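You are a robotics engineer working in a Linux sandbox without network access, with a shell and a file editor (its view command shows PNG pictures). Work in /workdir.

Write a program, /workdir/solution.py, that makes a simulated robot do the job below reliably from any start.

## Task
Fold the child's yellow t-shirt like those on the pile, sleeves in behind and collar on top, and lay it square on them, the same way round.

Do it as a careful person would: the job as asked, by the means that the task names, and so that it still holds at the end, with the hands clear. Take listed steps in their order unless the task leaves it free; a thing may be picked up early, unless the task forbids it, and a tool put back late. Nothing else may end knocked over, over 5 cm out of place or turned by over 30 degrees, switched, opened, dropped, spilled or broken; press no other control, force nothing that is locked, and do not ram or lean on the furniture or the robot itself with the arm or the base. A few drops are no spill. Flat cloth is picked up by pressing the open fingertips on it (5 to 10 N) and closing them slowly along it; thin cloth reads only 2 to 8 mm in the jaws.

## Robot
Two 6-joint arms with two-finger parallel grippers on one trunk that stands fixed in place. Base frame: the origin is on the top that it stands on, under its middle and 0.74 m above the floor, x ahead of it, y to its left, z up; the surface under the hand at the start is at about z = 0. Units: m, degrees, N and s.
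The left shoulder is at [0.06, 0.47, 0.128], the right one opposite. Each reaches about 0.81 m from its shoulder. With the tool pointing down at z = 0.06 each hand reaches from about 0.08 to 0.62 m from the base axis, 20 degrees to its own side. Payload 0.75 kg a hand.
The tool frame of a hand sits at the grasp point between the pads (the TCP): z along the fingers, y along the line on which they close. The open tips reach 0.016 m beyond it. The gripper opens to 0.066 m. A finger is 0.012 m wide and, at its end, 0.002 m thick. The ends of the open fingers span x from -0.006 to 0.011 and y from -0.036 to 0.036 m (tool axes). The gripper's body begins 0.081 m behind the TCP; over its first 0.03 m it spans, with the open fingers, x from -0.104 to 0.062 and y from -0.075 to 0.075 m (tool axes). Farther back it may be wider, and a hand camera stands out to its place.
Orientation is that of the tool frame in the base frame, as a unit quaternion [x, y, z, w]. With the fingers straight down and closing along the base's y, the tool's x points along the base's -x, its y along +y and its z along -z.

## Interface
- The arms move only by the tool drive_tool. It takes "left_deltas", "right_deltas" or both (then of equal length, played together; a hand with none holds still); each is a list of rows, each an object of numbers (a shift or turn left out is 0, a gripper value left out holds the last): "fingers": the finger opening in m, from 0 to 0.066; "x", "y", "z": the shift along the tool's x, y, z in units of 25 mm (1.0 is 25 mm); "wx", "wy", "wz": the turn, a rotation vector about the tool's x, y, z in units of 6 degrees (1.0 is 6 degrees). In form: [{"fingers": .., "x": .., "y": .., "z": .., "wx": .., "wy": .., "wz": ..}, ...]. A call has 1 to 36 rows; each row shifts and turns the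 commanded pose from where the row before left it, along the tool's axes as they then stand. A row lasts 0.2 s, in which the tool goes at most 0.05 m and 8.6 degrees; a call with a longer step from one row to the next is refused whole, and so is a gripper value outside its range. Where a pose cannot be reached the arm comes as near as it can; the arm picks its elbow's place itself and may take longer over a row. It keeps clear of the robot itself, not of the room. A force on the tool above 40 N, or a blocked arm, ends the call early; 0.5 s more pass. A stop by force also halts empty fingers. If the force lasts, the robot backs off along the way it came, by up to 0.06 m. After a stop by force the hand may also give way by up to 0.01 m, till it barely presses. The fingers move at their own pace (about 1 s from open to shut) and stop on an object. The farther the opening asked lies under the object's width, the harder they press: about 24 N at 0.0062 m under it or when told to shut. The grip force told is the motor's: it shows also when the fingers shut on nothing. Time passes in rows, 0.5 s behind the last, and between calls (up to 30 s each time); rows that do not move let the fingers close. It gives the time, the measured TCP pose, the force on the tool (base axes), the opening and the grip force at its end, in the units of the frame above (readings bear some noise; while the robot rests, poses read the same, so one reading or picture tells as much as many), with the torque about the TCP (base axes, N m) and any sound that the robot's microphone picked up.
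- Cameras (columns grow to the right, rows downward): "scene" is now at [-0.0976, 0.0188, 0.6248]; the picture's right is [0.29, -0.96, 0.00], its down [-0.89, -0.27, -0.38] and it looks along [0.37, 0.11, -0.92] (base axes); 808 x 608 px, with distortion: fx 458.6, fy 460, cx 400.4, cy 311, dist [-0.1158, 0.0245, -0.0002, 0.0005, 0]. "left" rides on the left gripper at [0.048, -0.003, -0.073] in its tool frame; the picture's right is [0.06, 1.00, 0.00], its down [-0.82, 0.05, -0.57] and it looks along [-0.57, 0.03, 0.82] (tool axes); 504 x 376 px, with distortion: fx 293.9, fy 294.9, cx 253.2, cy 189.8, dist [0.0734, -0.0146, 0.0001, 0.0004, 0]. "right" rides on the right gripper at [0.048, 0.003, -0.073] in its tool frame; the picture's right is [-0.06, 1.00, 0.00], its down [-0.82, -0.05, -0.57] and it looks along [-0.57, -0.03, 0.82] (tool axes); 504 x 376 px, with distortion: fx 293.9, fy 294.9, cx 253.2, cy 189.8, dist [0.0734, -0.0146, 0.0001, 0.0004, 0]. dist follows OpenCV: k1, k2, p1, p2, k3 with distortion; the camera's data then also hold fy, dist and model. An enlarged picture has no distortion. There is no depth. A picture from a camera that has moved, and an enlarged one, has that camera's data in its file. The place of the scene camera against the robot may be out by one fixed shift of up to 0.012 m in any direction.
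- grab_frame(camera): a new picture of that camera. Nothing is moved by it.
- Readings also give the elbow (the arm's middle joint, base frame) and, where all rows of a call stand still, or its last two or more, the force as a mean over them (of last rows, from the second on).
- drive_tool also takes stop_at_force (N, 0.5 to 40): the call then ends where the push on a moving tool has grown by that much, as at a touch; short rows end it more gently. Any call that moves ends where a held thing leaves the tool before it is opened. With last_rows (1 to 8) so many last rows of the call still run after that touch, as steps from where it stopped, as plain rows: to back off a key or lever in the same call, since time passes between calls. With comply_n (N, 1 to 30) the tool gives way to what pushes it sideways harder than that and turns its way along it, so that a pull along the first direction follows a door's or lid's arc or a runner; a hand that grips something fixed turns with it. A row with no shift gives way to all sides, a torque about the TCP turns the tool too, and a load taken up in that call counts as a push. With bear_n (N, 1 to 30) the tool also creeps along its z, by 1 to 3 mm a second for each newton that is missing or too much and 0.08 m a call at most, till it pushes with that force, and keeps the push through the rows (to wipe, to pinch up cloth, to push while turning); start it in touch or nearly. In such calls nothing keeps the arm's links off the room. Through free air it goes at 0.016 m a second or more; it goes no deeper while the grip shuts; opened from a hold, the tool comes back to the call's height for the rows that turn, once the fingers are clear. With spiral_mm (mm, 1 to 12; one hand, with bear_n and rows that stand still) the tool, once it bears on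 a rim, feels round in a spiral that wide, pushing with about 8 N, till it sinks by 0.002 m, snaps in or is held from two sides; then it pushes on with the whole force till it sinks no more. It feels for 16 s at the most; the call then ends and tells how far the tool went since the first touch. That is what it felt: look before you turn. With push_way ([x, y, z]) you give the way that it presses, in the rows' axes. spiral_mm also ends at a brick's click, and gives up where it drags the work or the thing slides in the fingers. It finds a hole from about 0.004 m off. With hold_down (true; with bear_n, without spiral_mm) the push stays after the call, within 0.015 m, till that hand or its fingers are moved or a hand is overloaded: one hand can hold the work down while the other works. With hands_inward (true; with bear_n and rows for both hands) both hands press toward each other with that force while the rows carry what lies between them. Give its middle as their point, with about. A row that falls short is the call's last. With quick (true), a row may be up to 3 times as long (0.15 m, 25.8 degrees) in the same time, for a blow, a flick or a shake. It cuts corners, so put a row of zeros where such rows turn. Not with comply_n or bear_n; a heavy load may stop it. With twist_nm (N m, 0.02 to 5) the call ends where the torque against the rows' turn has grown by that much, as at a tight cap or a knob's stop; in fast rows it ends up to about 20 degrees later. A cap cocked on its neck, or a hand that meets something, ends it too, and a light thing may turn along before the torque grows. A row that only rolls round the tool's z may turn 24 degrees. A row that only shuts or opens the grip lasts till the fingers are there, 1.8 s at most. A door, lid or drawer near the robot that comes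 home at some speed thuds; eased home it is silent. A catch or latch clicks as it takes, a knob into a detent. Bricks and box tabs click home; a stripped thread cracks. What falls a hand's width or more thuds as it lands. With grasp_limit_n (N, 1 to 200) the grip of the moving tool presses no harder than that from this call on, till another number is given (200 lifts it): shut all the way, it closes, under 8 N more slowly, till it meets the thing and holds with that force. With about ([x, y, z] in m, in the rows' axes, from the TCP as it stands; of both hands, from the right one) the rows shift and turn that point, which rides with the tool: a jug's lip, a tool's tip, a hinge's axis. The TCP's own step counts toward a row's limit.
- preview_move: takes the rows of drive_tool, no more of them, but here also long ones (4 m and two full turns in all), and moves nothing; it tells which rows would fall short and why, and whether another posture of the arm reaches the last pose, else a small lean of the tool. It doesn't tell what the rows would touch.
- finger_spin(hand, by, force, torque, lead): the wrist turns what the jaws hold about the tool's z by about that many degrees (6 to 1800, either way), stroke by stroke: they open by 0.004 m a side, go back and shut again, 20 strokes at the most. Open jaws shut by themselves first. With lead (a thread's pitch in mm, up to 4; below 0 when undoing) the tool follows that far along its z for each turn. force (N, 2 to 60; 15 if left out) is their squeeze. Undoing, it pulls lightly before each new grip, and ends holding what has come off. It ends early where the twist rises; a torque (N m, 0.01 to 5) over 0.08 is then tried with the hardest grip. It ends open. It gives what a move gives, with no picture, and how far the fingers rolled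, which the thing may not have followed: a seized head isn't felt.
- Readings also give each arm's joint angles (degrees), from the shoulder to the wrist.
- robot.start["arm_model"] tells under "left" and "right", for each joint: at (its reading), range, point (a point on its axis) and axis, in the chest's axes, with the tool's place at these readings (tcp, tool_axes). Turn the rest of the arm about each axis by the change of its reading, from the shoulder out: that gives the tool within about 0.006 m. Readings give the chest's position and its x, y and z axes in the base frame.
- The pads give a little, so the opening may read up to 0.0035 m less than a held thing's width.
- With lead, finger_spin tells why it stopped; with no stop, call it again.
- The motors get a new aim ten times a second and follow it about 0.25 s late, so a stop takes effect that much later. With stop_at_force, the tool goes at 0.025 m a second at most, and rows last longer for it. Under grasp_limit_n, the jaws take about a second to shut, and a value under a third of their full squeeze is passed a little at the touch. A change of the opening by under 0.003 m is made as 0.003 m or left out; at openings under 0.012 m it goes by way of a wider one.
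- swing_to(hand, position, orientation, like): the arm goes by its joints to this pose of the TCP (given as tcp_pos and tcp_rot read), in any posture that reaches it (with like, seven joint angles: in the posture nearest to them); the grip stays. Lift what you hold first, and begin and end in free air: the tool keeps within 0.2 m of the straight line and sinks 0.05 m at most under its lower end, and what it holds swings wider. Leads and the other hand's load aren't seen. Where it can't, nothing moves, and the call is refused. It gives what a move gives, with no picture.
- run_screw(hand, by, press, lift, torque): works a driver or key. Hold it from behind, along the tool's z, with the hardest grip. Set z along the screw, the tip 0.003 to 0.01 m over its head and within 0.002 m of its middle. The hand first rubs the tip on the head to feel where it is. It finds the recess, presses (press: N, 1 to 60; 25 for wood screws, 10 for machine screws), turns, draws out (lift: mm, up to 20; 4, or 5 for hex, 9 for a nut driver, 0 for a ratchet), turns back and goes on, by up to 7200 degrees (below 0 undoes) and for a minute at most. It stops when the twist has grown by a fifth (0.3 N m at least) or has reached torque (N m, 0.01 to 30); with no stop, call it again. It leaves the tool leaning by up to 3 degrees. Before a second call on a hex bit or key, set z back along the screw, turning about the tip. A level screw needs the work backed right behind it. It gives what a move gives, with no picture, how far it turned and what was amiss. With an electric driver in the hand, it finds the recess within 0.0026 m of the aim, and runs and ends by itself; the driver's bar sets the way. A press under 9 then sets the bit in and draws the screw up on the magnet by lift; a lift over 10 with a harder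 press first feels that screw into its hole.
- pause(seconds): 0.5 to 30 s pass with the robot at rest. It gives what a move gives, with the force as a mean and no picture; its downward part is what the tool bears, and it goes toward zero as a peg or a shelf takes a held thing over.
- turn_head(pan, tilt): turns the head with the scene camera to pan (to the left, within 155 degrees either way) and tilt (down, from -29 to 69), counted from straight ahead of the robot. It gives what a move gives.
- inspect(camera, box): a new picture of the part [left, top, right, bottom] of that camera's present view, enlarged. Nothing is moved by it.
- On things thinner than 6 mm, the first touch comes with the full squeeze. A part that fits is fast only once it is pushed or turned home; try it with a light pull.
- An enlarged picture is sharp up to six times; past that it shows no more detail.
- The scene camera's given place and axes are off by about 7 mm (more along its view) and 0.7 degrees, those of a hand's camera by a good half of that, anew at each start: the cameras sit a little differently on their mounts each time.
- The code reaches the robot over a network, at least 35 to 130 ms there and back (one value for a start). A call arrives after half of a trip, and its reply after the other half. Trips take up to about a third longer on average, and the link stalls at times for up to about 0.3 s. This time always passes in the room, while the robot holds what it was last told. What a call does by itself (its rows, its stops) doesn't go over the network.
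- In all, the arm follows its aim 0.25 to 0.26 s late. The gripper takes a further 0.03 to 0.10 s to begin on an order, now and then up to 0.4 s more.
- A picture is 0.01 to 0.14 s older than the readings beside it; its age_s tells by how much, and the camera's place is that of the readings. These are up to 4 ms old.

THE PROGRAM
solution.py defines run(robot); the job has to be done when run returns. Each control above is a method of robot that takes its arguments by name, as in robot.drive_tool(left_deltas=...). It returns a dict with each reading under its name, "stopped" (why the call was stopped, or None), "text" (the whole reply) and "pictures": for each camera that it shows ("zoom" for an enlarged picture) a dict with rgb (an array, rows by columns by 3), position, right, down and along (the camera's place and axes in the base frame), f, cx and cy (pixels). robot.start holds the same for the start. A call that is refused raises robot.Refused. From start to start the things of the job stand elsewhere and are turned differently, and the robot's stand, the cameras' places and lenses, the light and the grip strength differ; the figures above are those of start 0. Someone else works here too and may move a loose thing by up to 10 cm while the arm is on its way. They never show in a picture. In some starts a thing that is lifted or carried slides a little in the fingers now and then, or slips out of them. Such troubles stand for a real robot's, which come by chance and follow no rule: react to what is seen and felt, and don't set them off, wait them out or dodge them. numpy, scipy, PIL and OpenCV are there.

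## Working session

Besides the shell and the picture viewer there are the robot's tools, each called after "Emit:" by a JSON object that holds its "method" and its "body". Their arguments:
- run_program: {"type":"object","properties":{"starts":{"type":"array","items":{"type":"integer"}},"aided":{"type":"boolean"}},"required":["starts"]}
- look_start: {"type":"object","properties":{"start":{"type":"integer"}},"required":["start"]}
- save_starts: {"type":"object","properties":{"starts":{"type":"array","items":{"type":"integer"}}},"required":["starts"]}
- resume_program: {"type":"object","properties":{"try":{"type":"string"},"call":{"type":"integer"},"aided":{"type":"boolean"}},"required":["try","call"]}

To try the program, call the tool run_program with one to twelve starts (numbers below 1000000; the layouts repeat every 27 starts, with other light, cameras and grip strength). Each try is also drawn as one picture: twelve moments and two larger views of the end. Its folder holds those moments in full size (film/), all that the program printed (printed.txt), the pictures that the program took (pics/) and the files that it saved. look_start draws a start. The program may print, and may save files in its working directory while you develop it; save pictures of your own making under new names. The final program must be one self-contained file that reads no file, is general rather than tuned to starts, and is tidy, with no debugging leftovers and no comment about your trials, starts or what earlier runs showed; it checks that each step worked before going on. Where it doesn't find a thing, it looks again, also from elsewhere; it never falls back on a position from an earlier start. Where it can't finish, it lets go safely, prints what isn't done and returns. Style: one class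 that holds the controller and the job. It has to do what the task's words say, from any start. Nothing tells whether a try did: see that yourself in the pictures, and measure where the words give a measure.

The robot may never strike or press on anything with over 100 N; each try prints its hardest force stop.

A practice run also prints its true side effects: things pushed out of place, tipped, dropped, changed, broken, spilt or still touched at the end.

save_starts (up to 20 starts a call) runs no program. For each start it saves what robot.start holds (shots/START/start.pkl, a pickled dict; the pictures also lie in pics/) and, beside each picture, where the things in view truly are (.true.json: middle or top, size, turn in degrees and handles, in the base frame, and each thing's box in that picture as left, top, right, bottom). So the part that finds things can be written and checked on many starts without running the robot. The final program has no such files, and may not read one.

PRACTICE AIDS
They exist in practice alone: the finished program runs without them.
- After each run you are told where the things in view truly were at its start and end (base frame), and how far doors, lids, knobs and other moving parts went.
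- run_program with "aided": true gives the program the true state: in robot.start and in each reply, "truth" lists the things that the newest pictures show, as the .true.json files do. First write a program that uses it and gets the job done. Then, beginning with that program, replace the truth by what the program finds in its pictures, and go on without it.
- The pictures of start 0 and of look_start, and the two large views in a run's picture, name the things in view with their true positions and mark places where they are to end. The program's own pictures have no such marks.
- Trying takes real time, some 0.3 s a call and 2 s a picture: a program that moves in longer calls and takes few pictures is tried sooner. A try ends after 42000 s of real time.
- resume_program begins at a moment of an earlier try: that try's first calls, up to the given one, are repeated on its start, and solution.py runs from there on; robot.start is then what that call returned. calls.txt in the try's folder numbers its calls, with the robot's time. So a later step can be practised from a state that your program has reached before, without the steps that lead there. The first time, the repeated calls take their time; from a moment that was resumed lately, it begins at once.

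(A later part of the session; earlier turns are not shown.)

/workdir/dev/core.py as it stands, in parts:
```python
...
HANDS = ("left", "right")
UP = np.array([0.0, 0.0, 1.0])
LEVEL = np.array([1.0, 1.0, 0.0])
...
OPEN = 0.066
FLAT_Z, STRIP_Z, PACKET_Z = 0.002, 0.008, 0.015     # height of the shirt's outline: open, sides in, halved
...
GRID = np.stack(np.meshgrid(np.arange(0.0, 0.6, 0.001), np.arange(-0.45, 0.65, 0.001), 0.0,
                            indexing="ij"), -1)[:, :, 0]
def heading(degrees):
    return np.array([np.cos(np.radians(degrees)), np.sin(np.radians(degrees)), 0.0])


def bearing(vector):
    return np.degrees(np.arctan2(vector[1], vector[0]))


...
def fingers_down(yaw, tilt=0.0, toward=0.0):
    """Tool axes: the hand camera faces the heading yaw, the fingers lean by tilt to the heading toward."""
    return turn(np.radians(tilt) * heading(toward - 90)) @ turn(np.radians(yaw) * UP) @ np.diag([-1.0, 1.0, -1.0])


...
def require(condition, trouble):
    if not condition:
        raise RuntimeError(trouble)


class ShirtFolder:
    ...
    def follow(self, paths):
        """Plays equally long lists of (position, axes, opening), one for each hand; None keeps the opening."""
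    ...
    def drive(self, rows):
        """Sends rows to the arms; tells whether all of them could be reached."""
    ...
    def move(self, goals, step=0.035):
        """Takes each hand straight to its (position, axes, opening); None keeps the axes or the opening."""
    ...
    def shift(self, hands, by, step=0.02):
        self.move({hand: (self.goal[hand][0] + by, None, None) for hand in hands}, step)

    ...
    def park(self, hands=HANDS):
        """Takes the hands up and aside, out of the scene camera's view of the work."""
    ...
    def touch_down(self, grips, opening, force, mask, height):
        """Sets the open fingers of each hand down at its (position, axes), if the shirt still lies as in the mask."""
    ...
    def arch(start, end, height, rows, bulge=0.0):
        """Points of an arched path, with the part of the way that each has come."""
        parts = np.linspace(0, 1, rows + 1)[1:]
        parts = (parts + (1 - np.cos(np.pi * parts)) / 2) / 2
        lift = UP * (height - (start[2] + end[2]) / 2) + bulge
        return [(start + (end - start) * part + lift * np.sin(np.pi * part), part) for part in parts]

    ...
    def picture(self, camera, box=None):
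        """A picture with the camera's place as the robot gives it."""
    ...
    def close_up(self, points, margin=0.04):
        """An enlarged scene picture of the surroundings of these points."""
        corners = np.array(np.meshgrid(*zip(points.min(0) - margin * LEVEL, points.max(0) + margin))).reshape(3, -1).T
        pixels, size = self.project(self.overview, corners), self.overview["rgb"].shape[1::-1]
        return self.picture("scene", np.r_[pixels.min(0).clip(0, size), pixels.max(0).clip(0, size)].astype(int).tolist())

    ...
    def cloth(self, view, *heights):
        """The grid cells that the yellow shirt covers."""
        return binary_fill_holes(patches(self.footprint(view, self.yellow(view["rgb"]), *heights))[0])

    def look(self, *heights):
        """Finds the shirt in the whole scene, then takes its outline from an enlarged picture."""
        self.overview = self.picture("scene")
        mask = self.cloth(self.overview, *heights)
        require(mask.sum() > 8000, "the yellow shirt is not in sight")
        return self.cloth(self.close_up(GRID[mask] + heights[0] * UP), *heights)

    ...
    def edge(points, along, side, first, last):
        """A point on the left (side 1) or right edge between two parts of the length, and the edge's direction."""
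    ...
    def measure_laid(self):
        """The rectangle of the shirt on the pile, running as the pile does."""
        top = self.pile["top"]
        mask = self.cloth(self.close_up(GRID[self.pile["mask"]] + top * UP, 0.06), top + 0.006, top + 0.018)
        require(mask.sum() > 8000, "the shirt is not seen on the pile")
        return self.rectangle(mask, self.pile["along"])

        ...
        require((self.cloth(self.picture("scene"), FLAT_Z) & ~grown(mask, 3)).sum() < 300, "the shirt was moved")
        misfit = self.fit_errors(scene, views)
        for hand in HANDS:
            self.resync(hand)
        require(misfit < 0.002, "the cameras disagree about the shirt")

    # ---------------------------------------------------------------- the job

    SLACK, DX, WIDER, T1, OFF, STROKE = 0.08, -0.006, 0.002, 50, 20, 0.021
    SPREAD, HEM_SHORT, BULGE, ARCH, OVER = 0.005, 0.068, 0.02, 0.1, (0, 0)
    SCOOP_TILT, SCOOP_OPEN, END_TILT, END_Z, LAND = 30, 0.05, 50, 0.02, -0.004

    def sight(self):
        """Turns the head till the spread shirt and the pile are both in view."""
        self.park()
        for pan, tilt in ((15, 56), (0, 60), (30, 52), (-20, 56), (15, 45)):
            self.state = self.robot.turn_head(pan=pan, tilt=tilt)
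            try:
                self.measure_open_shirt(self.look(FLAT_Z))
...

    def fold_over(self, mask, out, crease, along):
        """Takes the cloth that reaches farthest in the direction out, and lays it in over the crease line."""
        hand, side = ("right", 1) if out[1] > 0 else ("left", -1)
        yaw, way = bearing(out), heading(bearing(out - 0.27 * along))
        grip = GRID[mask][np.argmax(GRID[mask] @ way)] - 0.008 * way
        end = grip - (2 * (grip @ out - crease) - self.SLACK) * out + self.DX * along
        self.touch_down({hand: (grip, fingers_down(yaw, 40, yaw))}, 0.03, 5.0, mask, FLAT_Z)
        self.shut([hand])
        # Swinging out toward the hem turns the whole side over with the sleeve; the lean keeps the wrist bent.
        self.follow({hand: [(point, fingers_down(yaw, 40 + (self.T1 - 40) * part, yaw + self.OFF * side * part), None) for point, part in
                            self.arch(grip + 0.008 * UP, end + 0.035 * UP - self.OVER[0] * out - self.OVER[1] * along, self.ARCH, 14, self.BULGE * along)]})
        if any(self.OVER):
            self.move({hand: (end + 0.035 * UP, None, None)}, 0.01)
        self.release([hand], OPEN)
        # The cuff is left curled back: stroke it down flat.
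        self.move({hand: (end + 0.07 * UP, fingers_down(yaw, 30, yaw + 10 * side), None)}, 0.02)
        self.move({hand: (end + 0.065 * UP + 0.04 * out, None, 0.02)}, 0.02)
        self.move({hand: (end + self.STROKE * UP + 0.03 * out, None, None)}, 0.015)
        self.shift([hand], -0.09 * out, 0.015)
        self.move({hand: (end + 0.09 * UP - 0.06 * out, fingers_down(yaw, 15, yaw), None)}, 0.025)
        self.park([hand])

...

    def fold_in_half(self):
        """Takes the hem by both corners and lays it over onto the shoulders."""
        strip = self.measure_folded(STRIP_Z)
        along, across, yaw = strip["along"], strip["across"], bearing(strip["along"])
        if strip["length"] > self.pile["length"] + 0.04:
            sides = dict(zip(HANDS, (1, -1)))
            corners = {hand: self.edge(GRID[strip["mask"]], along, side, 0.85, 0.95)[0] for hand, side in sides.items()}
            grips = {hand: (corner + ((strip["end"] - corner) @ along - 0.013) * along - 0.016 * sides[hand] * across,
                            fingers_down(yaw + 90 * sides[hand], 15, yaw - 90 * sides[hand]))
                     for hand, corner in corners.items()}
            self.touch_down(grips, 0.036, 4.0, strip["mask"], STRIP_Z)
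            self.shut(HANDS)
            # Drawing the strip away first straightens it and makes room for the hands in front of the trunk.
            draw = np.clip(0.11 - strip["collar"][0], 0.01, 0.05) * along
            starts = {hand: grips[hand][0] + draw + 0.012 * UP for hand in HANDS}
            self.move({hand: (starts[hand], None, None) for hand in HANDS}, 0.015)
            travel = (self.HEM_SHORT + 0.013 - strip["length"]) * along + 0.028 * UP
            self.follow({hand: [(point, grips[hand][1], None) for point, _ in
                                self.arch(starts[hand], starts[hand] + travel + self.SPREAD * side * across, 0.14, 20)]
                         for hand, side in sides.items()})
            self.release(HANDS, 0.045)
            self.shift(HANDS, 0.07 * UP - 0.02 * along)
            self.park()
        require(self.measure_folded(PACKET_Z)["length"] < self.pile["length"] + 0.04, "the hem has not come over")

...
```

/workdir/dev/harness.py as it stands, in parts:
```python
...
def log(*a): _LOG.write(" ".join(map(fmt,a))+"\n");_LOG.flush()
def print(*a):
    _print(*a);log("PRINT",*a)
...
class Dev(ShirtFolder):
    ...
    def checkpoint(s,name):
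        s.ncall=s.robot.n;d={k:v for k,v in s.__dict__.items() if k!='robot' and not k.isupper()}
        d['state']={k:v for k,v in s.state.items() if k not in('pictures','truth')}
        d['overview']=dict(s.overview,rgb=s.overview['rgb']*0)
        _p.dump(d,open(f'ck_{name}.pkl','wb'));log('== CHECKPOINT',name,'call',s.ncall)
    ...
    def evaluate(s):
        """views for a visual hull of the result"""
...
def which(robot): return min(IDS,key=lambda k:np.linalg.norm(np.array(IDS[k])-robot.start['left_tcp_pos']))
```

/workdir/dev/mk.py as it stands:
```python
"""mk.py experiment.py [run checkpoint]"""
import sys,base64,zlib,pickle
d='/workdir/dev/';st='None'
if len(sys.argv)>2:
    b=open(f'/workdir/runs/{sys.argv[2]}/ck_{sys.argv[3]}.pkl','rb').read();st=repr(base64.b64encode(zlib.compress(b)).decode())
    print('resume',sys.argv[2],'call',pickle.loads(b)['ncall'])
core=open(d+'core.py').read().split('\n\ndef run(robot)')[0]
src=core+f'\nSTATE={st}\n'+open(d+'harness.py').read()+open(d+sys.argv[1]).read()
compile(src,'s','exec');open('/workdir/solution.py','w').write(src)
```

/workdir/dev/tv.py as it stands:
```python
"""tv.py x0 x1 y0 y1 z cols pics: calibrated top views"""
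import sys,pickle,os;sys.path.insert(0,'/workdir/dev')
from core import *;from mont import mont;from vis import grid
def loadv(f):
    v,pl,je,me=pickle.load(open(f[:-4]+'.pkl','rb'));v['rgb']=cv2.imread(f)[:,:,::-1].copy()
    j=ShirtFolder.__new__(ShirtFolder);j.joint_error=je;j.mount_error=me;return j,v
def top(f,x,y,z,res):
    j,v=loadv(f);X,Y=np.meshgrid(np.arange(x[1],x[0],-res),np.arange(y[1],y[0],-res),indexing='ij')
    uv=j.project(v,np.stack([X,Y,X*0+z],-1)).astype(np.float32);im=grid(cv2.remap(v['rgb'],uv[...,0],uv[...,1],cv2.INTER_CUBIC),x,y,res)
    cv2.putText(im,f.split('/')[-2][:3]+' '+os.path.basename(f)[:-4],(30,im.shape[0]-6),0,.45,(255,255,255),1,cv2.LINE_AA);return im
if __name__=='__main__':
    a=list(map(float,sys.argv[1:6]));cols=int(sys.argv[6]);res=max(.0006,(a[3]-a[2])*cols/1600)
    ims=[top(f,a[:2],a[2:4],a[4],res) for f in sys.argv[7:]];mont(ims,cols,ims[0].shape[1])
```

View /workdir/m.png

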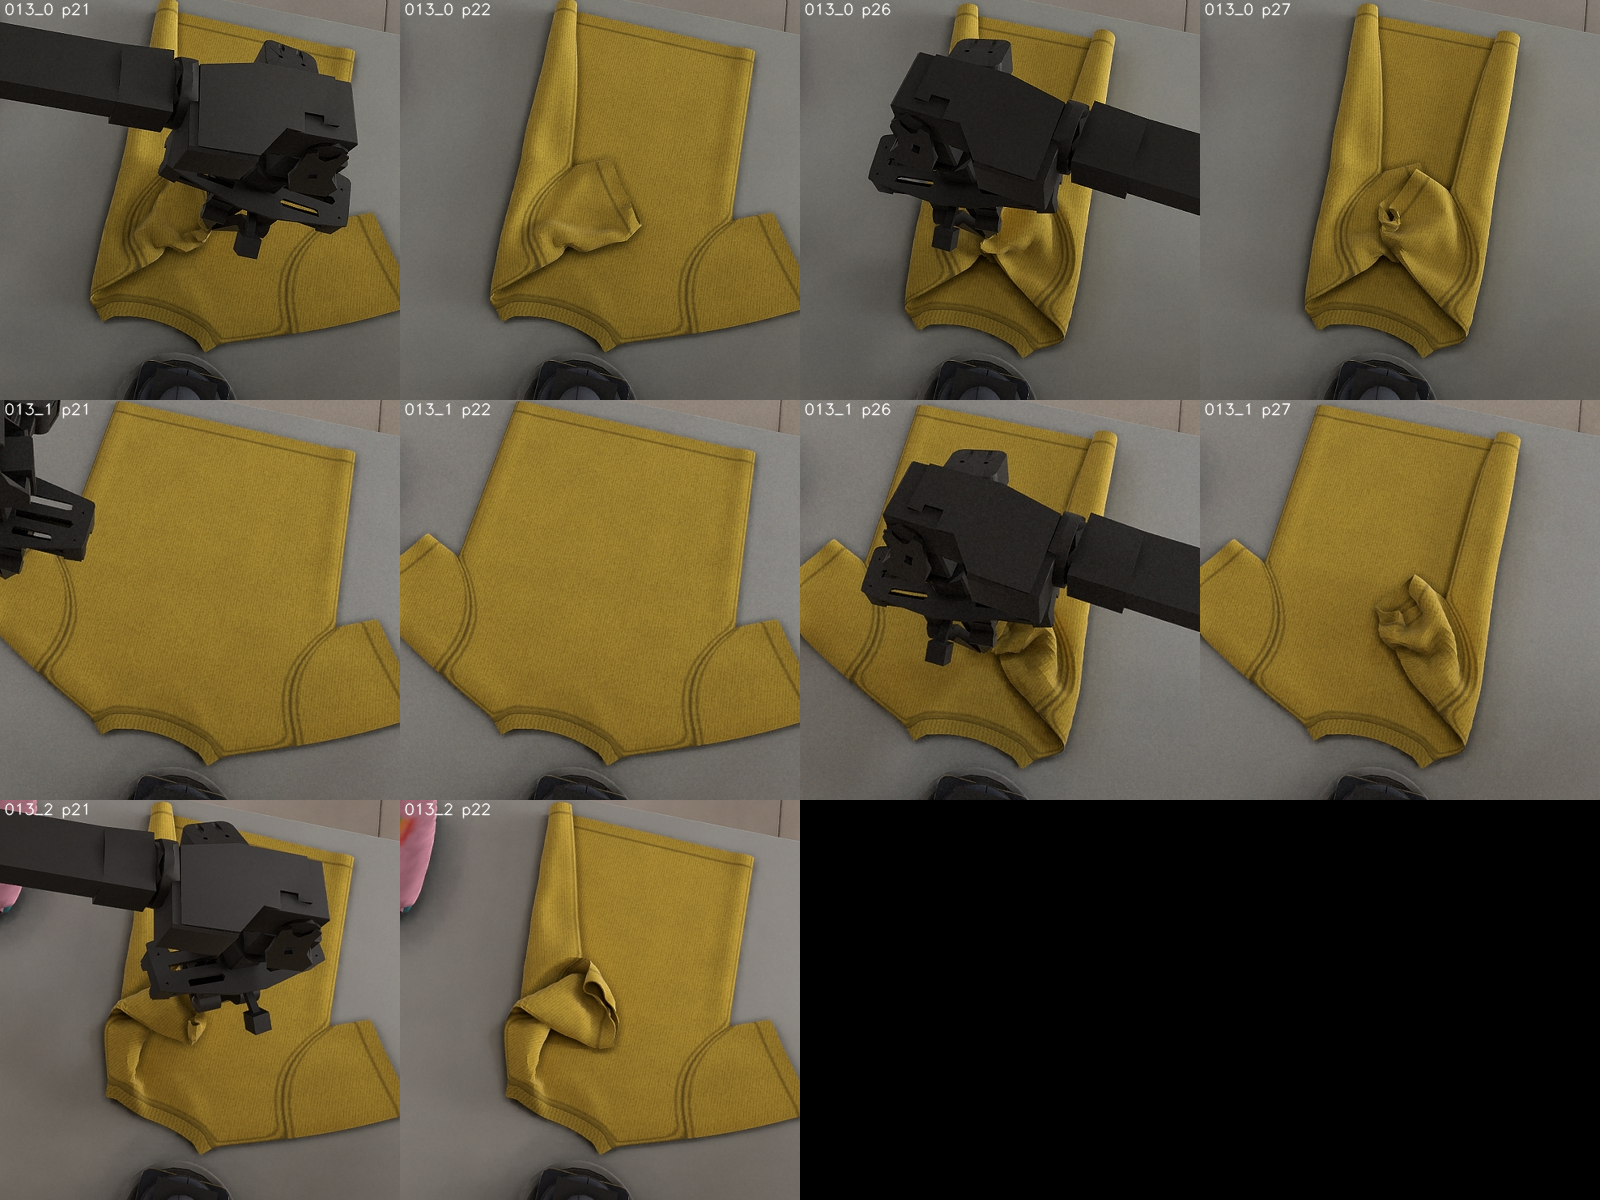

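```bash
cd /workdir/dev; cp core.py core_017.py; python3 - <<'E'
s=open('core.py').read()
def rep(a,b):
    global s
    assert s.count(a)==1,a
    s=s.replace(a,b)
a=s.index('    def fold_over(');b=s.index('    def fold_in_half(')
s=s[:a]+'''    def crease(self, mask, along, out):
        """How far along out a side's crease belongs, so that the collar lies in the middle of the pile's width."""
        points = GRID[mask]
        collar = points[points @ along < (points @ along).min() + 0.01] @ out
        require(np.ptp(collar) > 0.07, "the collar is not in sight")
        return (collar.min() + collar.max() + self.pile["width"]) / 2 + self.WIDER

    def pull_in(self, hand, mask, along, out):
        """Draws the held sleeve on till the side's crease runs straight and where it belongs."""
        side = np.sign(np.cross(along, out)[2])
        for _ in range(2):
            mask = self.cloth(self.close_up(GRID[mask]), STRIP_Z)
            crease, (point, way) = self.crease(mask, along, out), self.edge(GRID[mask], along, side, 0.15, 0.9)
            require((GRID[mask] @ out).max() - crease < 0.04, "the side did not turn over")
            flare = np.clip(way @ out - self.FLARE, 0, 0.07)
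            wide = np.clip(point @ out - crease - 0.085 * flare, 0, 0.02)
            self.note('PULL', wide, flare)
            if wide < 0.002 and flare < 0.012:
                return
            self.shift([hand], -1.7 * wide * out - 0.2 * flare * along, 0.008)

    def note(self, *a):
        pass

    def fold_over(self, mask, along, out):
        """Takes the cloth that reaches farthest in the direction out, and lays that side in."""
        hand, side = ("right", 1) if out[1] > 0 else ("left", -1)
        yaw, way = bearing(out), heading(bearing(out - 0.27 * along))
        grip = GRID[mask][np.argmax(GRID[mask] @ way)] - 0.008 * way
        end = grip - (2 * (grip @ out - self.crease(mask, along, out)) - self.SLACK) * out + self.DX * along
        self.touch_down({hand: (grip, fingers_down(yaw, 40, yaw))}, 0.03, 5.0, mask, FLAT_Z)
        self.shut([hand])
        # Swinging out toward the hem turns the whole side over with the sleeve; the lean keeps the wrist bent.
        self.follow({hand: [(point, fingers_down(yaw, 40 + (self.T1 - 40) * part, yaw + self.OFF * side * part), None) for point, part in
                            self.arch(grip + 0.008 * UP, end + 0.035 * UP, self.ARCH, 14, self.BULGE * along)]})
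        self.pull_in(hand, mask, along, out)
        end = self.goal[hand][0] * LEVEL + self.SDX * along
        self.release([hand], OPEN)
        # The cuff is left curled back: stroke it out flat, clear of the crease and of what lies beneath.
        low = self.STROKE + (0 if side > 0 else self.STROKE2)
        self.move({hand: (end + 0.07 * UP, fingers_down(yaw, 30, yaw + 10 * side), None)}, 0.02)
        self.move({hand: (end + 0.065 * UP + 0.04 * out, None, self.SOPEN)}, 0.02)
        self.note('CURL')
        self.move({hand: (end + 0.033 * UP + 0.034 * out, None, None)}, 0.015)
        self.move({hand: (end + low * UP + 0.016 * out, None, None)}, 0.01)
        self.move({hand: (end + low * UP - self.REACH * out, None, None)}, 0.015)
        self.move({hand: (end + 0.09 * UP - self.REACH * out, fingers_down(yaw, 15, yaw), None)}, 0.025)
        self.park([hand])

    def fold_side(self, side):
        """Folds the left (1) or the right side in."""
        mask = self.look(FLAT_Z)
        along = max((self.edge(GRID[mask], self.shirt["along"], which, 0.55, 0.92)[1] for which in (1, -1)),
                    key=self.shirt["along"].dot)
        out = side * np.cross(UP, along)
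        if (GRID[mask] @ out).max() - self.crease(mask, along, out) > 0.025:
            self.fold_over(mask, along, out)
            mask = self.look(STRIP_Z)
        require((GRID[mask] @ out).max() - self.crease(mask, along, out) < 0.025, "a side of the shirt still sticks out")

'''+s[b:]
a=s.index('    SLACK, DX');b=s.index('    SCOOP_TILT, SCOOP_OPEN, END')
s=s[:a]+'''    SLACK, DX, WIDER, T1, OFF, BULGE, ARCH, FLARE = 0.078, -0.005, -0.004, 50, 20, 0.035, 0.08, 0.0
    STROKE, STROKE2, REACH, SOPEN, SDX = 0.019, 0.003, 0.075, 0.02, 0.0
    SPREAD, HEM_SHORT, INSET, SIDE_IN, HEM_ARCH, HEM_OPEN = 0.008, 0.064, 0.013, 0.016, 0.14, 0.036
'''+s[b:]
rep("@ along - 0.013) * along - 0.016 * sides[hand]","@ along - self.INSET) * along - self.SIDE_IN * sides[hand]")
rep("self.touch_down(grips, 0.036, 4.0,","self.touch_down(grips, self.HEM_OPEN, 4.0,")
rep("starts = {hand: grips[hand][0] + draw + 0.012 * UP for hand in HANDS}","starts = {hand: grips[hand][0] + draw + 0.012 * UP + self.SPREAD * side * across for hand, side in sides.items()}")
rep("travel = (self.HEM_SHORT + 0.013 - strip","travel = (self.HEM_SHORT + self.INSET - strip")
rep("starts[hand] + travel + self.SPREAD * side * across, 0.14, 20)","starts[hand] + travel, self.HEM_ARCH, 20)")
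open('core.py','w').write(s)
E
cat > h3.py <<'E'
class X(Dev):
    PAT=None
    def note(s,*a):
        log(*a)
        if a[0]=='CURL': s.curl()
    def curl(s): s.close_up(np.array([[.08,-.1,0],[.28,.14,0]]))
    def fold_side(s,side):
        s.checkpoint('open' if side>0 else 'one');super().fold_side(side)
    def release(s,hands,opening):
        if opening>.04: s.held()
        super().release(hands,opening)
    def held(s): s.close_up(np.array([[.08,-.1,0],[.42,.14,0]]))
    def fold_in_half(s):
        s.checkpoint('two');super().fold_in_half()
    def shut(s,hands):
        super().shut(hands)
        for h in hands: s.picture(h)
    def pat(s):
        laid=s.measure_laid();A,top=s.pile['along'],s.pile['top'];ya=bearing(A);R=fingers_down(ya,25,ya+180)
        for back in (.02,.06):
            p=laid['end']-back*A+top*UP
            s.move({'left':(p+.1*UP,R,OPEN if s.PAT=='pat' else .01)},.04);s.move({'left':(p+.05*UP,None,None)})
            s.move({'left':(p+(.008 if s.PAT=='pat' else .018)*UP,None,None)},.01)
            if s.PAT!='pat': s.drive({'left':[{'fingers':OPEN}]})
            s.move({'left':(p+.07*UP,None,None)},.015)
        s.move({'left':(p+.15*UP,None,None)});s.park(['left'])
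    def stack(s):
        s.checkpoint('half');super().stack();s.measure_laid();s.checkpoint('laid');s.evaluate()
        if s.PAT: s.pat();s.evaluate()
V={0:dict(PAT='pat'),1:dict(SPREAD=.012,PAT='spread'),2:dict(INSET=.007,STROKE=.017,PAT='pat'),3:dict(SPREAD=.012,INSET=.007,STROKE=.021,PAT='spread'),
4:dict(SIDE_IN=.01,SOPEN=.04,SDX=.015),5:dict(HEM_ARCH=.1,SOPEN=.04,SDX=.015),6:dict(HEM_ARCH=.1,SPREAD=.012,SIDE_IN=.01,SDX=.02),7:dict(HEM_ARCH=.17,SDX=.02,STROKE=.017),
8:dict(WIDER=-.008,PAT='pat'),9:dict(WIDER=-.008,FLARE=.02,SIDE_IN=.01,INSET=.007,PAT='spread'),10:dict(FLARE=.02,SCOOP_OPEN=.06,SCOOP_TILT=20),11:dict(FLARE=.02,SCOOP_OPEN=.06,SCOOP_TILT=40)}
def run(robot):
    s=X(robot);v=V[which(robot)];log(v);s.__dict__.update(v);s.run()
E
python3 mk.py h3.py; python3 - <<'E'
import sys;sys.path.insert(0,'/workdir/dev')
from tv import *
j,v=loadv('/workdir/runs/017_start7/p26_held_z.png');j.pile=dict(width=.155);m=j.cloth(v,STRIP_Z);A=heading(0);B=heading(90)
print(j.crease(m,A,B),j.edge(GRID[m],A,np.sign(np.cross(A,B)[2]),.15,.9))
j,v=loadv('/workdir/runs/017_start7/p32_held_z.png');j.pile=dict(width=.155);m=j.cloth(v,STRIP_Z)
print(j.crease(m,A,-B),j.edge(GRID[m],A,np.sign(np.cross(A,-B)[2]),.15,.9))
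E
```

```text
0.0980000000000004 (array([0.260675  , 0.09477778, 0.        ]), array([ 0.99944188, -0.03340551,  0.        ]))
0.05599999999999959 (array([ 0.260575  , -0.06555556,  0.        ]), array([ 9.99999520e-01, -9.79491419e-04,  0.00000000e+00]))
```

Emit:
{"method": "run_program", "body": {"starts": [0,1,2,3,4,5,6,7,8,9,10,11], "aided": true}}

```text
start 0: the program ran to its end; ended at 208 s after 167 calls; force stops 0; side effects: none; picture: runs/018_start0/film.png
truly, at the start (base frame, m): yellow t-shirt middle [0.241, 0.02, 0.002], its own corners (two of the hem, then the upper outer ends) [[0.424, 0.155, 0.002], [0.423, -0.114, 0.005], [0.154, -0.189, 0.003], [0.154, 0.229, 0.003]], the middle of its top edge [0.081, 0.02, 0.002], 100% lying open; folded pink t-shirt middle [0.295, 0.366, 0.03], turned 113.0 degrees; folded teal t-shirt middle [0.295, 0.369, 0.01], turned 110.0 degrees
truly, at the end (base frame, m): yellow t-shirt middle [0.313, 0.373, 0.054], its own corners (two of the hem, then the upper outer ends) [[0.266, 0.285, 0.042], [0.207, 0.394, 0.047], [0.33, 0.318, 0.061], [0.276, 0.407, 0.057]], the middle of its top edge [0.238, 0.327, 0.044], 27% lying open; folded pink t-shirt middle [0.295, 0.366, 0.03], turned 113.0 degrees; folded teal t-shirt middle [0.295, 0.369, 0.01], turned 110.0 degrees
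The shirt lies folded on the pile.

start 1: the program ran to its end; ended at 203 s after 171 calls; force stops 0; side effects: none; picture: runs/018_start1/film.png
truly, at the start (base frame, m): yellow t-shirt middle [0.241, 0.02, 0.002], its own corners (two of the hem, then the upper outer ends) [[0.424, 0.155, 0.002], [0.423, -0.114, 0.005], [0.154, -0.189, 0.003], [0.154, 0.229, 0.003]], the middle of its top edge [0.081, 0.02, 0.002], 100% lying open; folded pink t-shirt middle [0.255, 0.354, 0.03], turned 64.0 degrees; folded teal t-shirt middle [0.262, 0.362, 0.01], turned 62.0 degrees
truly, at the end (base frame, m): yellow t-shirt middle [0.265, 0.335, 0.056], its own corners (two of the hem, then the upper outer ends) [[0.197, 0.351, 0.042], [0.221, 0.432, 0.05], [0.242, 0.29, 0.041], [0.26, 0.378, 0.051]], the middle of its top edge [0.179, 0.369, 0.055], 28% lying open; folded pink t-shirt middle [0.255, 0.354, 0.03], turned 64.0 degrees; folded teal t-shirt middle [0.262, 0.362, 0.01], turned 62.0 degrees
The shirt lies folded on the pile.

start 2: the program ran to its end; ended at 199 s after 163 calls; force stops 0; side effects: none; picture: runs/018_start2/film.png
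truly, at the start (base frame, m): yellow t-shirt middle [0.241, 0.02, 0.002], its own corners (two of the hem, then the upper outer ends) [[0.423, 0.155, 0.002], [0.424, -0.114, 0.005], [0.154, -0.189, 0.003], [0.153, 0.229, 0.003]], the middle of its top edge [0.081, 0.02, 0.002], 100% lying open; folded pink t-shirt middle [0.312, 0.305, 0.03], turned 93.0 degrees; folded teal t-shirt middle [0.313, 0.313, 0.01], turned 91.0 degrees
truly, at the end (base frame, m): yellow t-shirt middle [0.326, 0.302, 0.054], its own corners (two of the hem, then the upper outer ends) [[0.261, 0.211, 0.05], [0.248, 0.333, 0.048], [0.305, 0.254, 0.06], [0.286, 0.345, 0.067]], the middle of its top edge [0.247, 0.297, 0.042], 28% lying open; folded pink t-shirt middle [0.312, 0.305, 0.03], turned 93.0 degrees; folded teal t-shirt middle [0.313, 0.313, 0.01], turned 91.0 degrees
The shirt lies folded on the pile.

start 3: the program ran to its end; ended at 217 s after 170 calls; force stops 0; side effects: none; picture: runs/018_start3/film.png
truly, at the start (base frame, m): yellow t-shirt middle [0.241, 0.02, 0.002], its own corners (two of the hem, then the upper outer ends) [[0.424, 0.155, 0.002], [0.423, -0.114, 0.005], [0.154, -0.189, 0.003], [0.154, 0.229, 0.003]], the middle of its top edge [0.081, 0.02, 0.002], 100% lying open; folded pink t-shirt middle [0.28, 0.391, 0.03], turned 115.0 degrees; folded teal t-shirt middle [0.279, 0.394, 0.01], turned 112.0 degrees
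truly, at the end (base frame, m): yellow t-shirt middle [0.283, 0.404, 0.057], its own corners (two of the hem, then the upper outer ends) [[0.24, 0.311, 0.042], [0.233, 0.387, 0.042], [0.301, 0.37, 0.05], [0.233, 0.428, 0.063]], the middle of its top edge [0.212, 0.362, 0.047], 26% lying open; folded pink t-shirt middle [0.28, 0.391, 0.03], turned 115.0 degrees; folded teal t-shirt middle [0.279, 0.394, 0.01], turned 112.0 degrees
The shirt lies folded on the pile.

start 4: the program ran to its end; ended at 187 s after 152 calls; force stops 0; side effects: none; picture: runs/018_start4/film.png
truly, at the start (base frame, m): yellow t-shirt middle [0.241, 0.02, 0.002], its own corners (two of the hem, then the upper outer ends) [[0.423, 0.155, 0.002], [0.424, -0.114, 0.005], [0.154, -0.189, 0.003], [0.153, 0.229, 0.003]], the middle of its top edge [0.081, 0.02, 0.002], 100% lying open; folded pink t-shirt middle [0.275, 0.416, 0.03], turned 65.0 degrees; folded teal t-shirt middle [0.282, 0.425, 0.01], turned 62.0 degrees
truly, at the end (base frame, m): yellow t-shirt middle [0.29, 0.403, 0.055], its own corners (two of the hem, then the upper outer ends) [[0.189, 0.439, 0.042], [0.24, 0.494, 0.055], [0.269, 0.361, 0.059], [0.296, 0.44, 0.049]], the middle of its top edge [0.211, 0.437, 0.059], 28% lying open; folded pink t-shirt middle [0.275, 0.416, 0.03], turned 65.0 degrees; folded teal t-shirt middle [0.282, 0.425, 0.01], turned 62.0 degrees
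The shirt lies folded on the pile.

start 5: the program ran to its end; ended at 187 s after 150 calls; force stops 0; side effects: none; picture: runs/018_start5/film.png
truly, at the start (base frame, m): yellow t-shirt middle [0.241, 0.02, 0.002], its own corners (two of the hem, then the upper outer ends) [[0.424, 0.155, 0.002], [0.423, -0.114, 0.005], [0.154, -0.189, 0.003], [0.154, 0.229, 0.003]], the middle of its top edge [0.081, 0.02, 0.002], 100% lying open; folded pink t-shirt middle [0.247, 0.363, 0.03], turned 126.0 degrees; folded teal t-shirt middle [0.246, 0.374, 0.01], turned 123.0 degrees
truly, at the end (base frame, m): yellow t-shirt middle [0.257, 0.37, 0.057], its own corners (two of the hem, then the upper outer ends) [[0.218, 0.275, 0.053], [0.178, 0.356, 0.046], [0.285, 0.326, 0.057], [0.22, 0.412, 0.062]], the middle of its top edge [0.184, 0.325, 0.047], 25% lying open; folded pink t-shirt middle [0.247, 0.363, 0.03], turned 126.0 degrees; folded teal t-shirt middle [0.246, 0.374, 0.01], turned 123.0 degrees
The shirt lies folded on the pile.

start 6: the program ran to its end; ended at 197 s after 150 calls; force stops 0; side effects: none; picture: runs/018_start6/film.png
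truly, at the start (base frame, m): yellow t-shirt middle [0.241, 0.02, 0.002], its own corners (two of the hem, then the upper outer ends) [[0.423, 0.155, 0.002], [0.424, -0.114, 0.005], [0.154, -0.189, 0.003], [0.153, 0.229, 0.003]], the middle of its top edge [0.081, 0.02, 0.002], 100% lying open; folded pink t-shirt middle [0.298, 0.396, 0.03], turned 106.0 degrees; folded teal t-shirt middle [0.298, 0.399, 0.01], turned 103.0 degrees
truly, at the end (base frame, m): yellow t-shirt middle [0.316, 0.402, 0.057], its own corners (two of the hem, then the upper outer ends) [[0.263, 0.366, 0.042], [0.234, 0.435, 0.045], [0.312, 0.344, 0.043], [0.269, 0.433, 0.067]], the middle of its top edge [0.242, 0.361, 0.042], 27% lying open; folded pink t-shirt middle [0.298, 0.396, 0.03], turned 106.0 degrees; folded teal t-shirt middle [0.298, 0.399, 0.01], turned 103.0 degrees
The shirt lies folded on the pile.

start 7: the program ran to its end; ended at 199 s after 147 calls; force stops 0; side effects: none; picture: runs/018_start7/film.png
truly, at the start (base frame, m): yellow t-shirt middle [0.241, 0.02, 0.002], its own corners (two of the hem, then the upper outer ends) [[0.423, 0.155, 0.002], [0.424, -0.114, 0.005], [0.154, -0.189, 0.003], [0.153, 0.229, 0.003]], the middle of its top edge [0.081, 0.02, 0.002], 100% lying open; folded pink t-shirt middle [0.306, 0.344, 0.03], turned 112.0 degrees; folded teal t-shirt middle [0.306, 0.347, 0.01], turned 109.0 degrees
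truly, at the end (base frame, m): yellow t-shirt middle [0.313, 0.347, 0.057], its own corners (two of the hem, then the upper outer ends) [[0.256, 0.305, 0.053], [0.218, 0.347, 0.045], [0.335, 0.294, 0.06], [0.281, 0.393, 0.064]], the middle of its top edge [0.232, 0.308, 0.059], 24% lying open; folded pink t-shirt middle [0.306, 0.344, 0.03], turned 112.0 degrees; folded teal t-shirt middle [0.306, 0.347, 0.01], turned 109.0 degrees
The shirt lies folded on the pile.

start 8: the program ran to its end; ended at 212 s after 171 calls; force stops 0; side effects: none; picture: runs/018_start8/film.png
truly, at the start (base frame, m): yellow t-shirt middle [0.241, 0.02, 0.002], its own corners (two of the hem, then the upper outer ends) [[0.424, 0.155, 0.002], [0.423, -0.114, 0.005], [0.154, -0.189, 0.003], [0.154, 0.229, 0.003]], the middle of its top edge [0.081, 0.02, 0.002], 100% lying open; folded pink t-shirt middle [0.237, 0.358, 0.03], turned 66.0 degrees; folded teal t-shirt middle [0.244, 0.368, 0.01], turned 64.0 degrees
truly, at the end (base frame, m): yellow t-shirt middle [0.246, 0.352, 0.055], its own corners (two of the hem, then the upper outer ends) [[0.148, 0.339, 0.05], [0.199, 0.426, 0.045], [0.215, 0.304, 0.055], [0.25, 0.412, 0.064]], the middle of its top edge [0.171, 0.384, 0.049], 25% lying open; folded pink t-shirt middle [0.237, 0.358, 0.03], turned 66.0 degrees; folded teal t-shirt middle [0.244, 0.368, 0.01], turned 64.0 degrees
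The shirt lies folded on the pile.

start 9: the program ran to its end; ended at 196 s after 174 calls; force stops 0; side effects: none; picture: runs/018_start9/film.png
truly, at the start (base frame, m): yellow t-shirt middle [0.241, 0.02, 0.002], its own corners (two of the hem, then the upper outer ends) [[0.424, 0.155, 0.002], [0.423, -0.114, 0.005], [0.154, -0.189, 0.003], [0.154, 0.229, 0.003]], the middle of its top edge [0.081, 0.02, 0.002], 100% lying open; folded pink t-shirt middle [0.264, 0.353, 0.03], turned 60.0 degrees; folded teal t-shirt middle [0.272, 0.359, 0.01], turned 58.0 degrees
truly, at the end (base frame, m): yellow t-shirt middle [0.268, 0.338, 0.056], its own corners (two of the hem, then the upper outer ends) [[0.193, 0.358, 0.047], [0.23, 0.435, 0.043], [0.225, 0.295, 0.042], [0.262, 0.394, 0.06]], the middle of its top edge [0.197, 0.38, 0.042], 27% lying open; folded pink t-shirt middle [0.264, 0.353, 0.03], turned 60.0 degrees; folded teal t-shirt middle [0.272, 0.359, 0.01], turned 58.0 degrees
The shirt lies folded on the pile.

start 10: the program ran to its end; ended at 181 s after 145 calls; force stops 0; side effects: none; picture: runs/018_start10/film.png
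truly, at the start (base frame, m): yellow t-shirt middle [0.241, 0.02, 0.002], its own corners (two of the hem, then the upper outer ends) [[0.424, 0.155, 0.002], [0.423, -0.114, 0.005], [0.154, -0.189, 0.003], [0.154, 0.229, 0.003]], the middle of its top edge [0.081, 0.02, 0.002], 100% lying open; folded pink t-shirt middle [0.279, 0.386, 0.03], turned 71.0 degrees; folded teal t-shirt middle [0.285, 0.399, 0.01], turned 68.0 degrees
truly, at the end (base frame, m): yellow t-shirt middle [0.291, 0.378, 0.057], its own corners (two of the hem, then the upper outer ends) [[0.199, 0.363, 0.053], [0.224, 0.435, 0.048], [0.27, 0.337, 0.058], [0.289, 0.431, 0.064]], the middle of its top edge [0.205, 0.398, 0.05], 25% lying open; folded pink t-shirt middle [0.279, 0.386, 0.03], turned 71.0 degrees; folded teal t-shirt middle [0.285, 0.399, 0.01], turned 68.0 degrees
The shirt lies folded on the pile.

start 11: the program ran to its end; ended at 187 s after 149 calls; force stops 0; side effects: none; picture: runs/018_start11/film.png
truly, at the start (base frame, m): yellow t-shirt middle [0.241, 0.02, 0.002], its own corners (two of the hem, then the upper outer ends) [[0.423, 0.155, 0.002], [0.424, -0.114, 0.005], [0.154, -0.189, 0.003], [0.153, 0.229, 0.003]], the middle of its top edge [0.081, 0.02, 0.002], 100% lying open; folded pink t-shirt middle [0.259, 0.346, 0.03], turned 111.0 degrees; folded teal t-shirt middle [0.259, 0.35, 0.01], turned 108.0 degrees
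truly, at the end (base frame, m): yellow t-shirt middle [0.268, 0.349, 0.057], its own corners (two of the hem, then the upper outer ends) [[0.191, 0.267, 0.051], [0.199, 0.355, 0.047], [0.289, 0.301, 0.056], [0.232, 0.388, 0.063]], the middle of its top edge [0.187, 0.31, 0.056], 24% lying open; folded pink t-shirt middle [0.259, 0.346, 0.03], turned 111.0 degrees; folded teal t-shirt middle [0.259, 0.35, 0.01], turned 108.0 degrees
The shirt lies folded on the pile.
```

```bash
cd /workdir/dev; python3 rep.py 018 sum | cut -c1-300; for i in 0 1 2 3 4 5 6 7 8 9 10 11; do echo $i $(grep -h PULL ../runs/018_start$i/log.txt | cut -c5-| tr '\n' '|'); done; python3 rep.py 018 over; python3 rep.py 018 strip; python3 rep.py 018 pack; python3 -c "
import cv2,numpy as np
a,b=cv2.imread('/workdir/m_strip.png'),cv2.imread('/workdir/m_pack.png');b=cv2.resize(b,(a.shape[1],b.shape[0]));cv2.imwrite('/workdir/c.png',np.vstack([a,b]))"
```

```text
0 {'PAT': 'pat'} | grips 3.4 3.9 4.3 3.9 4.3 | top [22, 42, 42, 78, 75] | [(350, 145, '0.4'), (179, 151, '1.4')] | short 0 [] []
     centre [17, 0] corners [[-69, 66], [-63, -76], [100, -53], [82, 77]] neck [-73, -8] 0.27
1 {'SPREAD': 0.012, 'PAT': 'spread'} | grips 2.2 3.2 3.8 2.9 7.0 | top [23, 33, 33, 77, 79] | [(350, 149, '1.3'), (184, 156, '5.7')] | short 0 [] []
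     centre [16, 2] corners [[-56, -79], [92, -50], [71, 84], [-85, 39]] neck [-76, -13] 0.28
2 {'INSET': 0.007, 'STROKE': 0.017, 'PAT': 'pat'} | grips 3.2 3.2 3.8 3.6 6.3 | top [24, 44, 44, 79, 78] | [(349, 146, '1.7'), (182, 155, '5.3')] | short 0 [] []
     centre [12, -2] corners [[-82, 57], [-58, -87], [97, -59], [69, 78]] neck [-68, 0] 0.28
3 {'SPREAD': 0.012, 'INSET': 0.007, 'STROKE': 0.021, 'PAT': 'spread'} | grips 3.2 2.2 3.2 3.2 7.7 | top [41, 35, 35, 81, 80] | [(348, 149, '-0.6'), (175, 156, '0.4')] | short 0 [] []
     centre [8, -2] corners [[-94, 39], [-68, -79], [86, -59], [68, 61]] neck [-74, -1] 0.26
4 {'SIDE_IN': 0.01, 'SOPEN': 0.04, 'SDX': 0.015} | grips 3.4 3.4 3.7 6.8 5.6 | top [23, 33, 33, 78] | [(350, 157, '-0.0'), (179, 160, '-1.2')] | short 0 [] []
     centre [19, -5] corners [[-57, -83], [98, -33], [95, 63], [-52, 71]] neck [-67, -8] 0.28
5 {'HEM_ARCH': 0.1, 'SOPEN': 0.04, 'SDX': 0.015} | grips 3.2 3.6 6.7 3.8 6.8 | top [26, 36, 36, 83] | [(348, 144, '-0.0'), (176, 152, '2.5')] | short 0 [] []
     centre [12, 0] corners [[-88, 50], [-83, -53], [83, -65], [77, 65]] neck [-73, 6] 0.25
6 {'HEM_ARCH': 0.1, 'SPREAD': 0.012, 'SIDE_IN': 0.01, 'SDX': 0.02} | grips 3.7 3.5 3.7 3.3 7.0 | top [25, 44, 44, 79] | [(349, 146, '1.6'), (181, 148, '3.7')] | short 0 [] []
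     centre [19, 1] corners [[-79, 53], [-55, -86], [93, -54], [83, 72]] neck [-63, -18] 0.27
7 {'HEM_ARCH': 0.17, 'SDX': 0.02, 'STROKE': 0.017} | grips 3.1 3.1 5.9 5.1 6.2 | top [24, 42, 42, 82] | [(349, 143, '1.0'), (175, 144, '1.3')] | short 0 [] []
     centre [8, 0] corners [[-84, 53], [-86, -49], [80, -63], [69, 69]] neck [-82, -6] 0.24
8 {'WIDER': -0.008, 'PAT': 'pat'} | grips 3.9 3.3 7.6 2.7 4.7 | top [24, 41, 41, 86, 81] | [(349, 142, '1.9'), (179, 146, '2.3')] | short 0 [] []
     centre [9, -1] corners [[-82, -65], [80, -71], [76, 72], [-76, 59]] neck [-75, -2] 0.25
9 {'WIDER': -0.008, 'FLARE': 0.02, 'SIDE_IN': 0.01, 'INSET': 0.007, 'PAT | grips 2.6 2.8 3.6 2.8 6.6 | top [27, 39, 39, 78, 76] | [(348, 141, '1.4'), (185, 145, '4.5')] | short 0 [] []
     centre [11, -2] corners [[-65, -81], [95, -55], [80, 69], [-88, 50]] neck [-73, -5] 0.26
10 {'FLARE': 0.02, 'SCOOP_OPEN': 0.06, 'SCOOP_TILT': 20} | grips 2.9 3.6 3.6 4.0 7.6 | top [22, 40, 40, 80] | [(350, 147, '1.2'), (175, 148, '1.4')] | short 0 [] []
     centre [14, -4] corners [[-72, -71], [92, -65], [71, 66], [-76, 54]] neck [-74, -13] 0.25
11 {'FLARE': 0.02, 'SCOOP_OPEN': 0.06, 'SCOOP_TILT': 40} | grips 3.8 3.4 5.5 6.7 7.4 | top [23, 37, 37, 77] | [(347, 145, '0.0'), (182, 152, '0.4')] | short 0 [] []
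     centre [9, 0] corners [[-92, 34], [-76, -67], [84, -59], [74, 70]] neck [-80, -8] 0.24
0 0.0002 0.0280| 0.0000 0.0122| 0.0000 0.0000|
1 0.0081 0.0411| 0.0015 0.0000| 0.0000 0.0000|
2 0.0000 0.0000| 0.0000 0.0000|
3 0.0000 0.0000| 0.0033 0.0025| 0.0000 0.0000|
4 0.0000 0.0000| 0.0002 0.0073|
5 0.0000 0.0222| 0.0000 0.0097| 0.0000 0.0000|
6 0.0004 0.0202| 0.0000 0.0135| 0.0007 0.0000|
7 0.0000 0.0134| 0.0000 0.0120| 0.0000 0.0000|
8 0.0000 0.0170| 0.0000 0.0058| 0.0007 0.0000|
9 0.0002 0.0000| 0.0000 0.0000|
10 0.0000 0.0000| 0.0000 0.0000|
11 0.0000 0.0000| 0.0004 0.0000|
```

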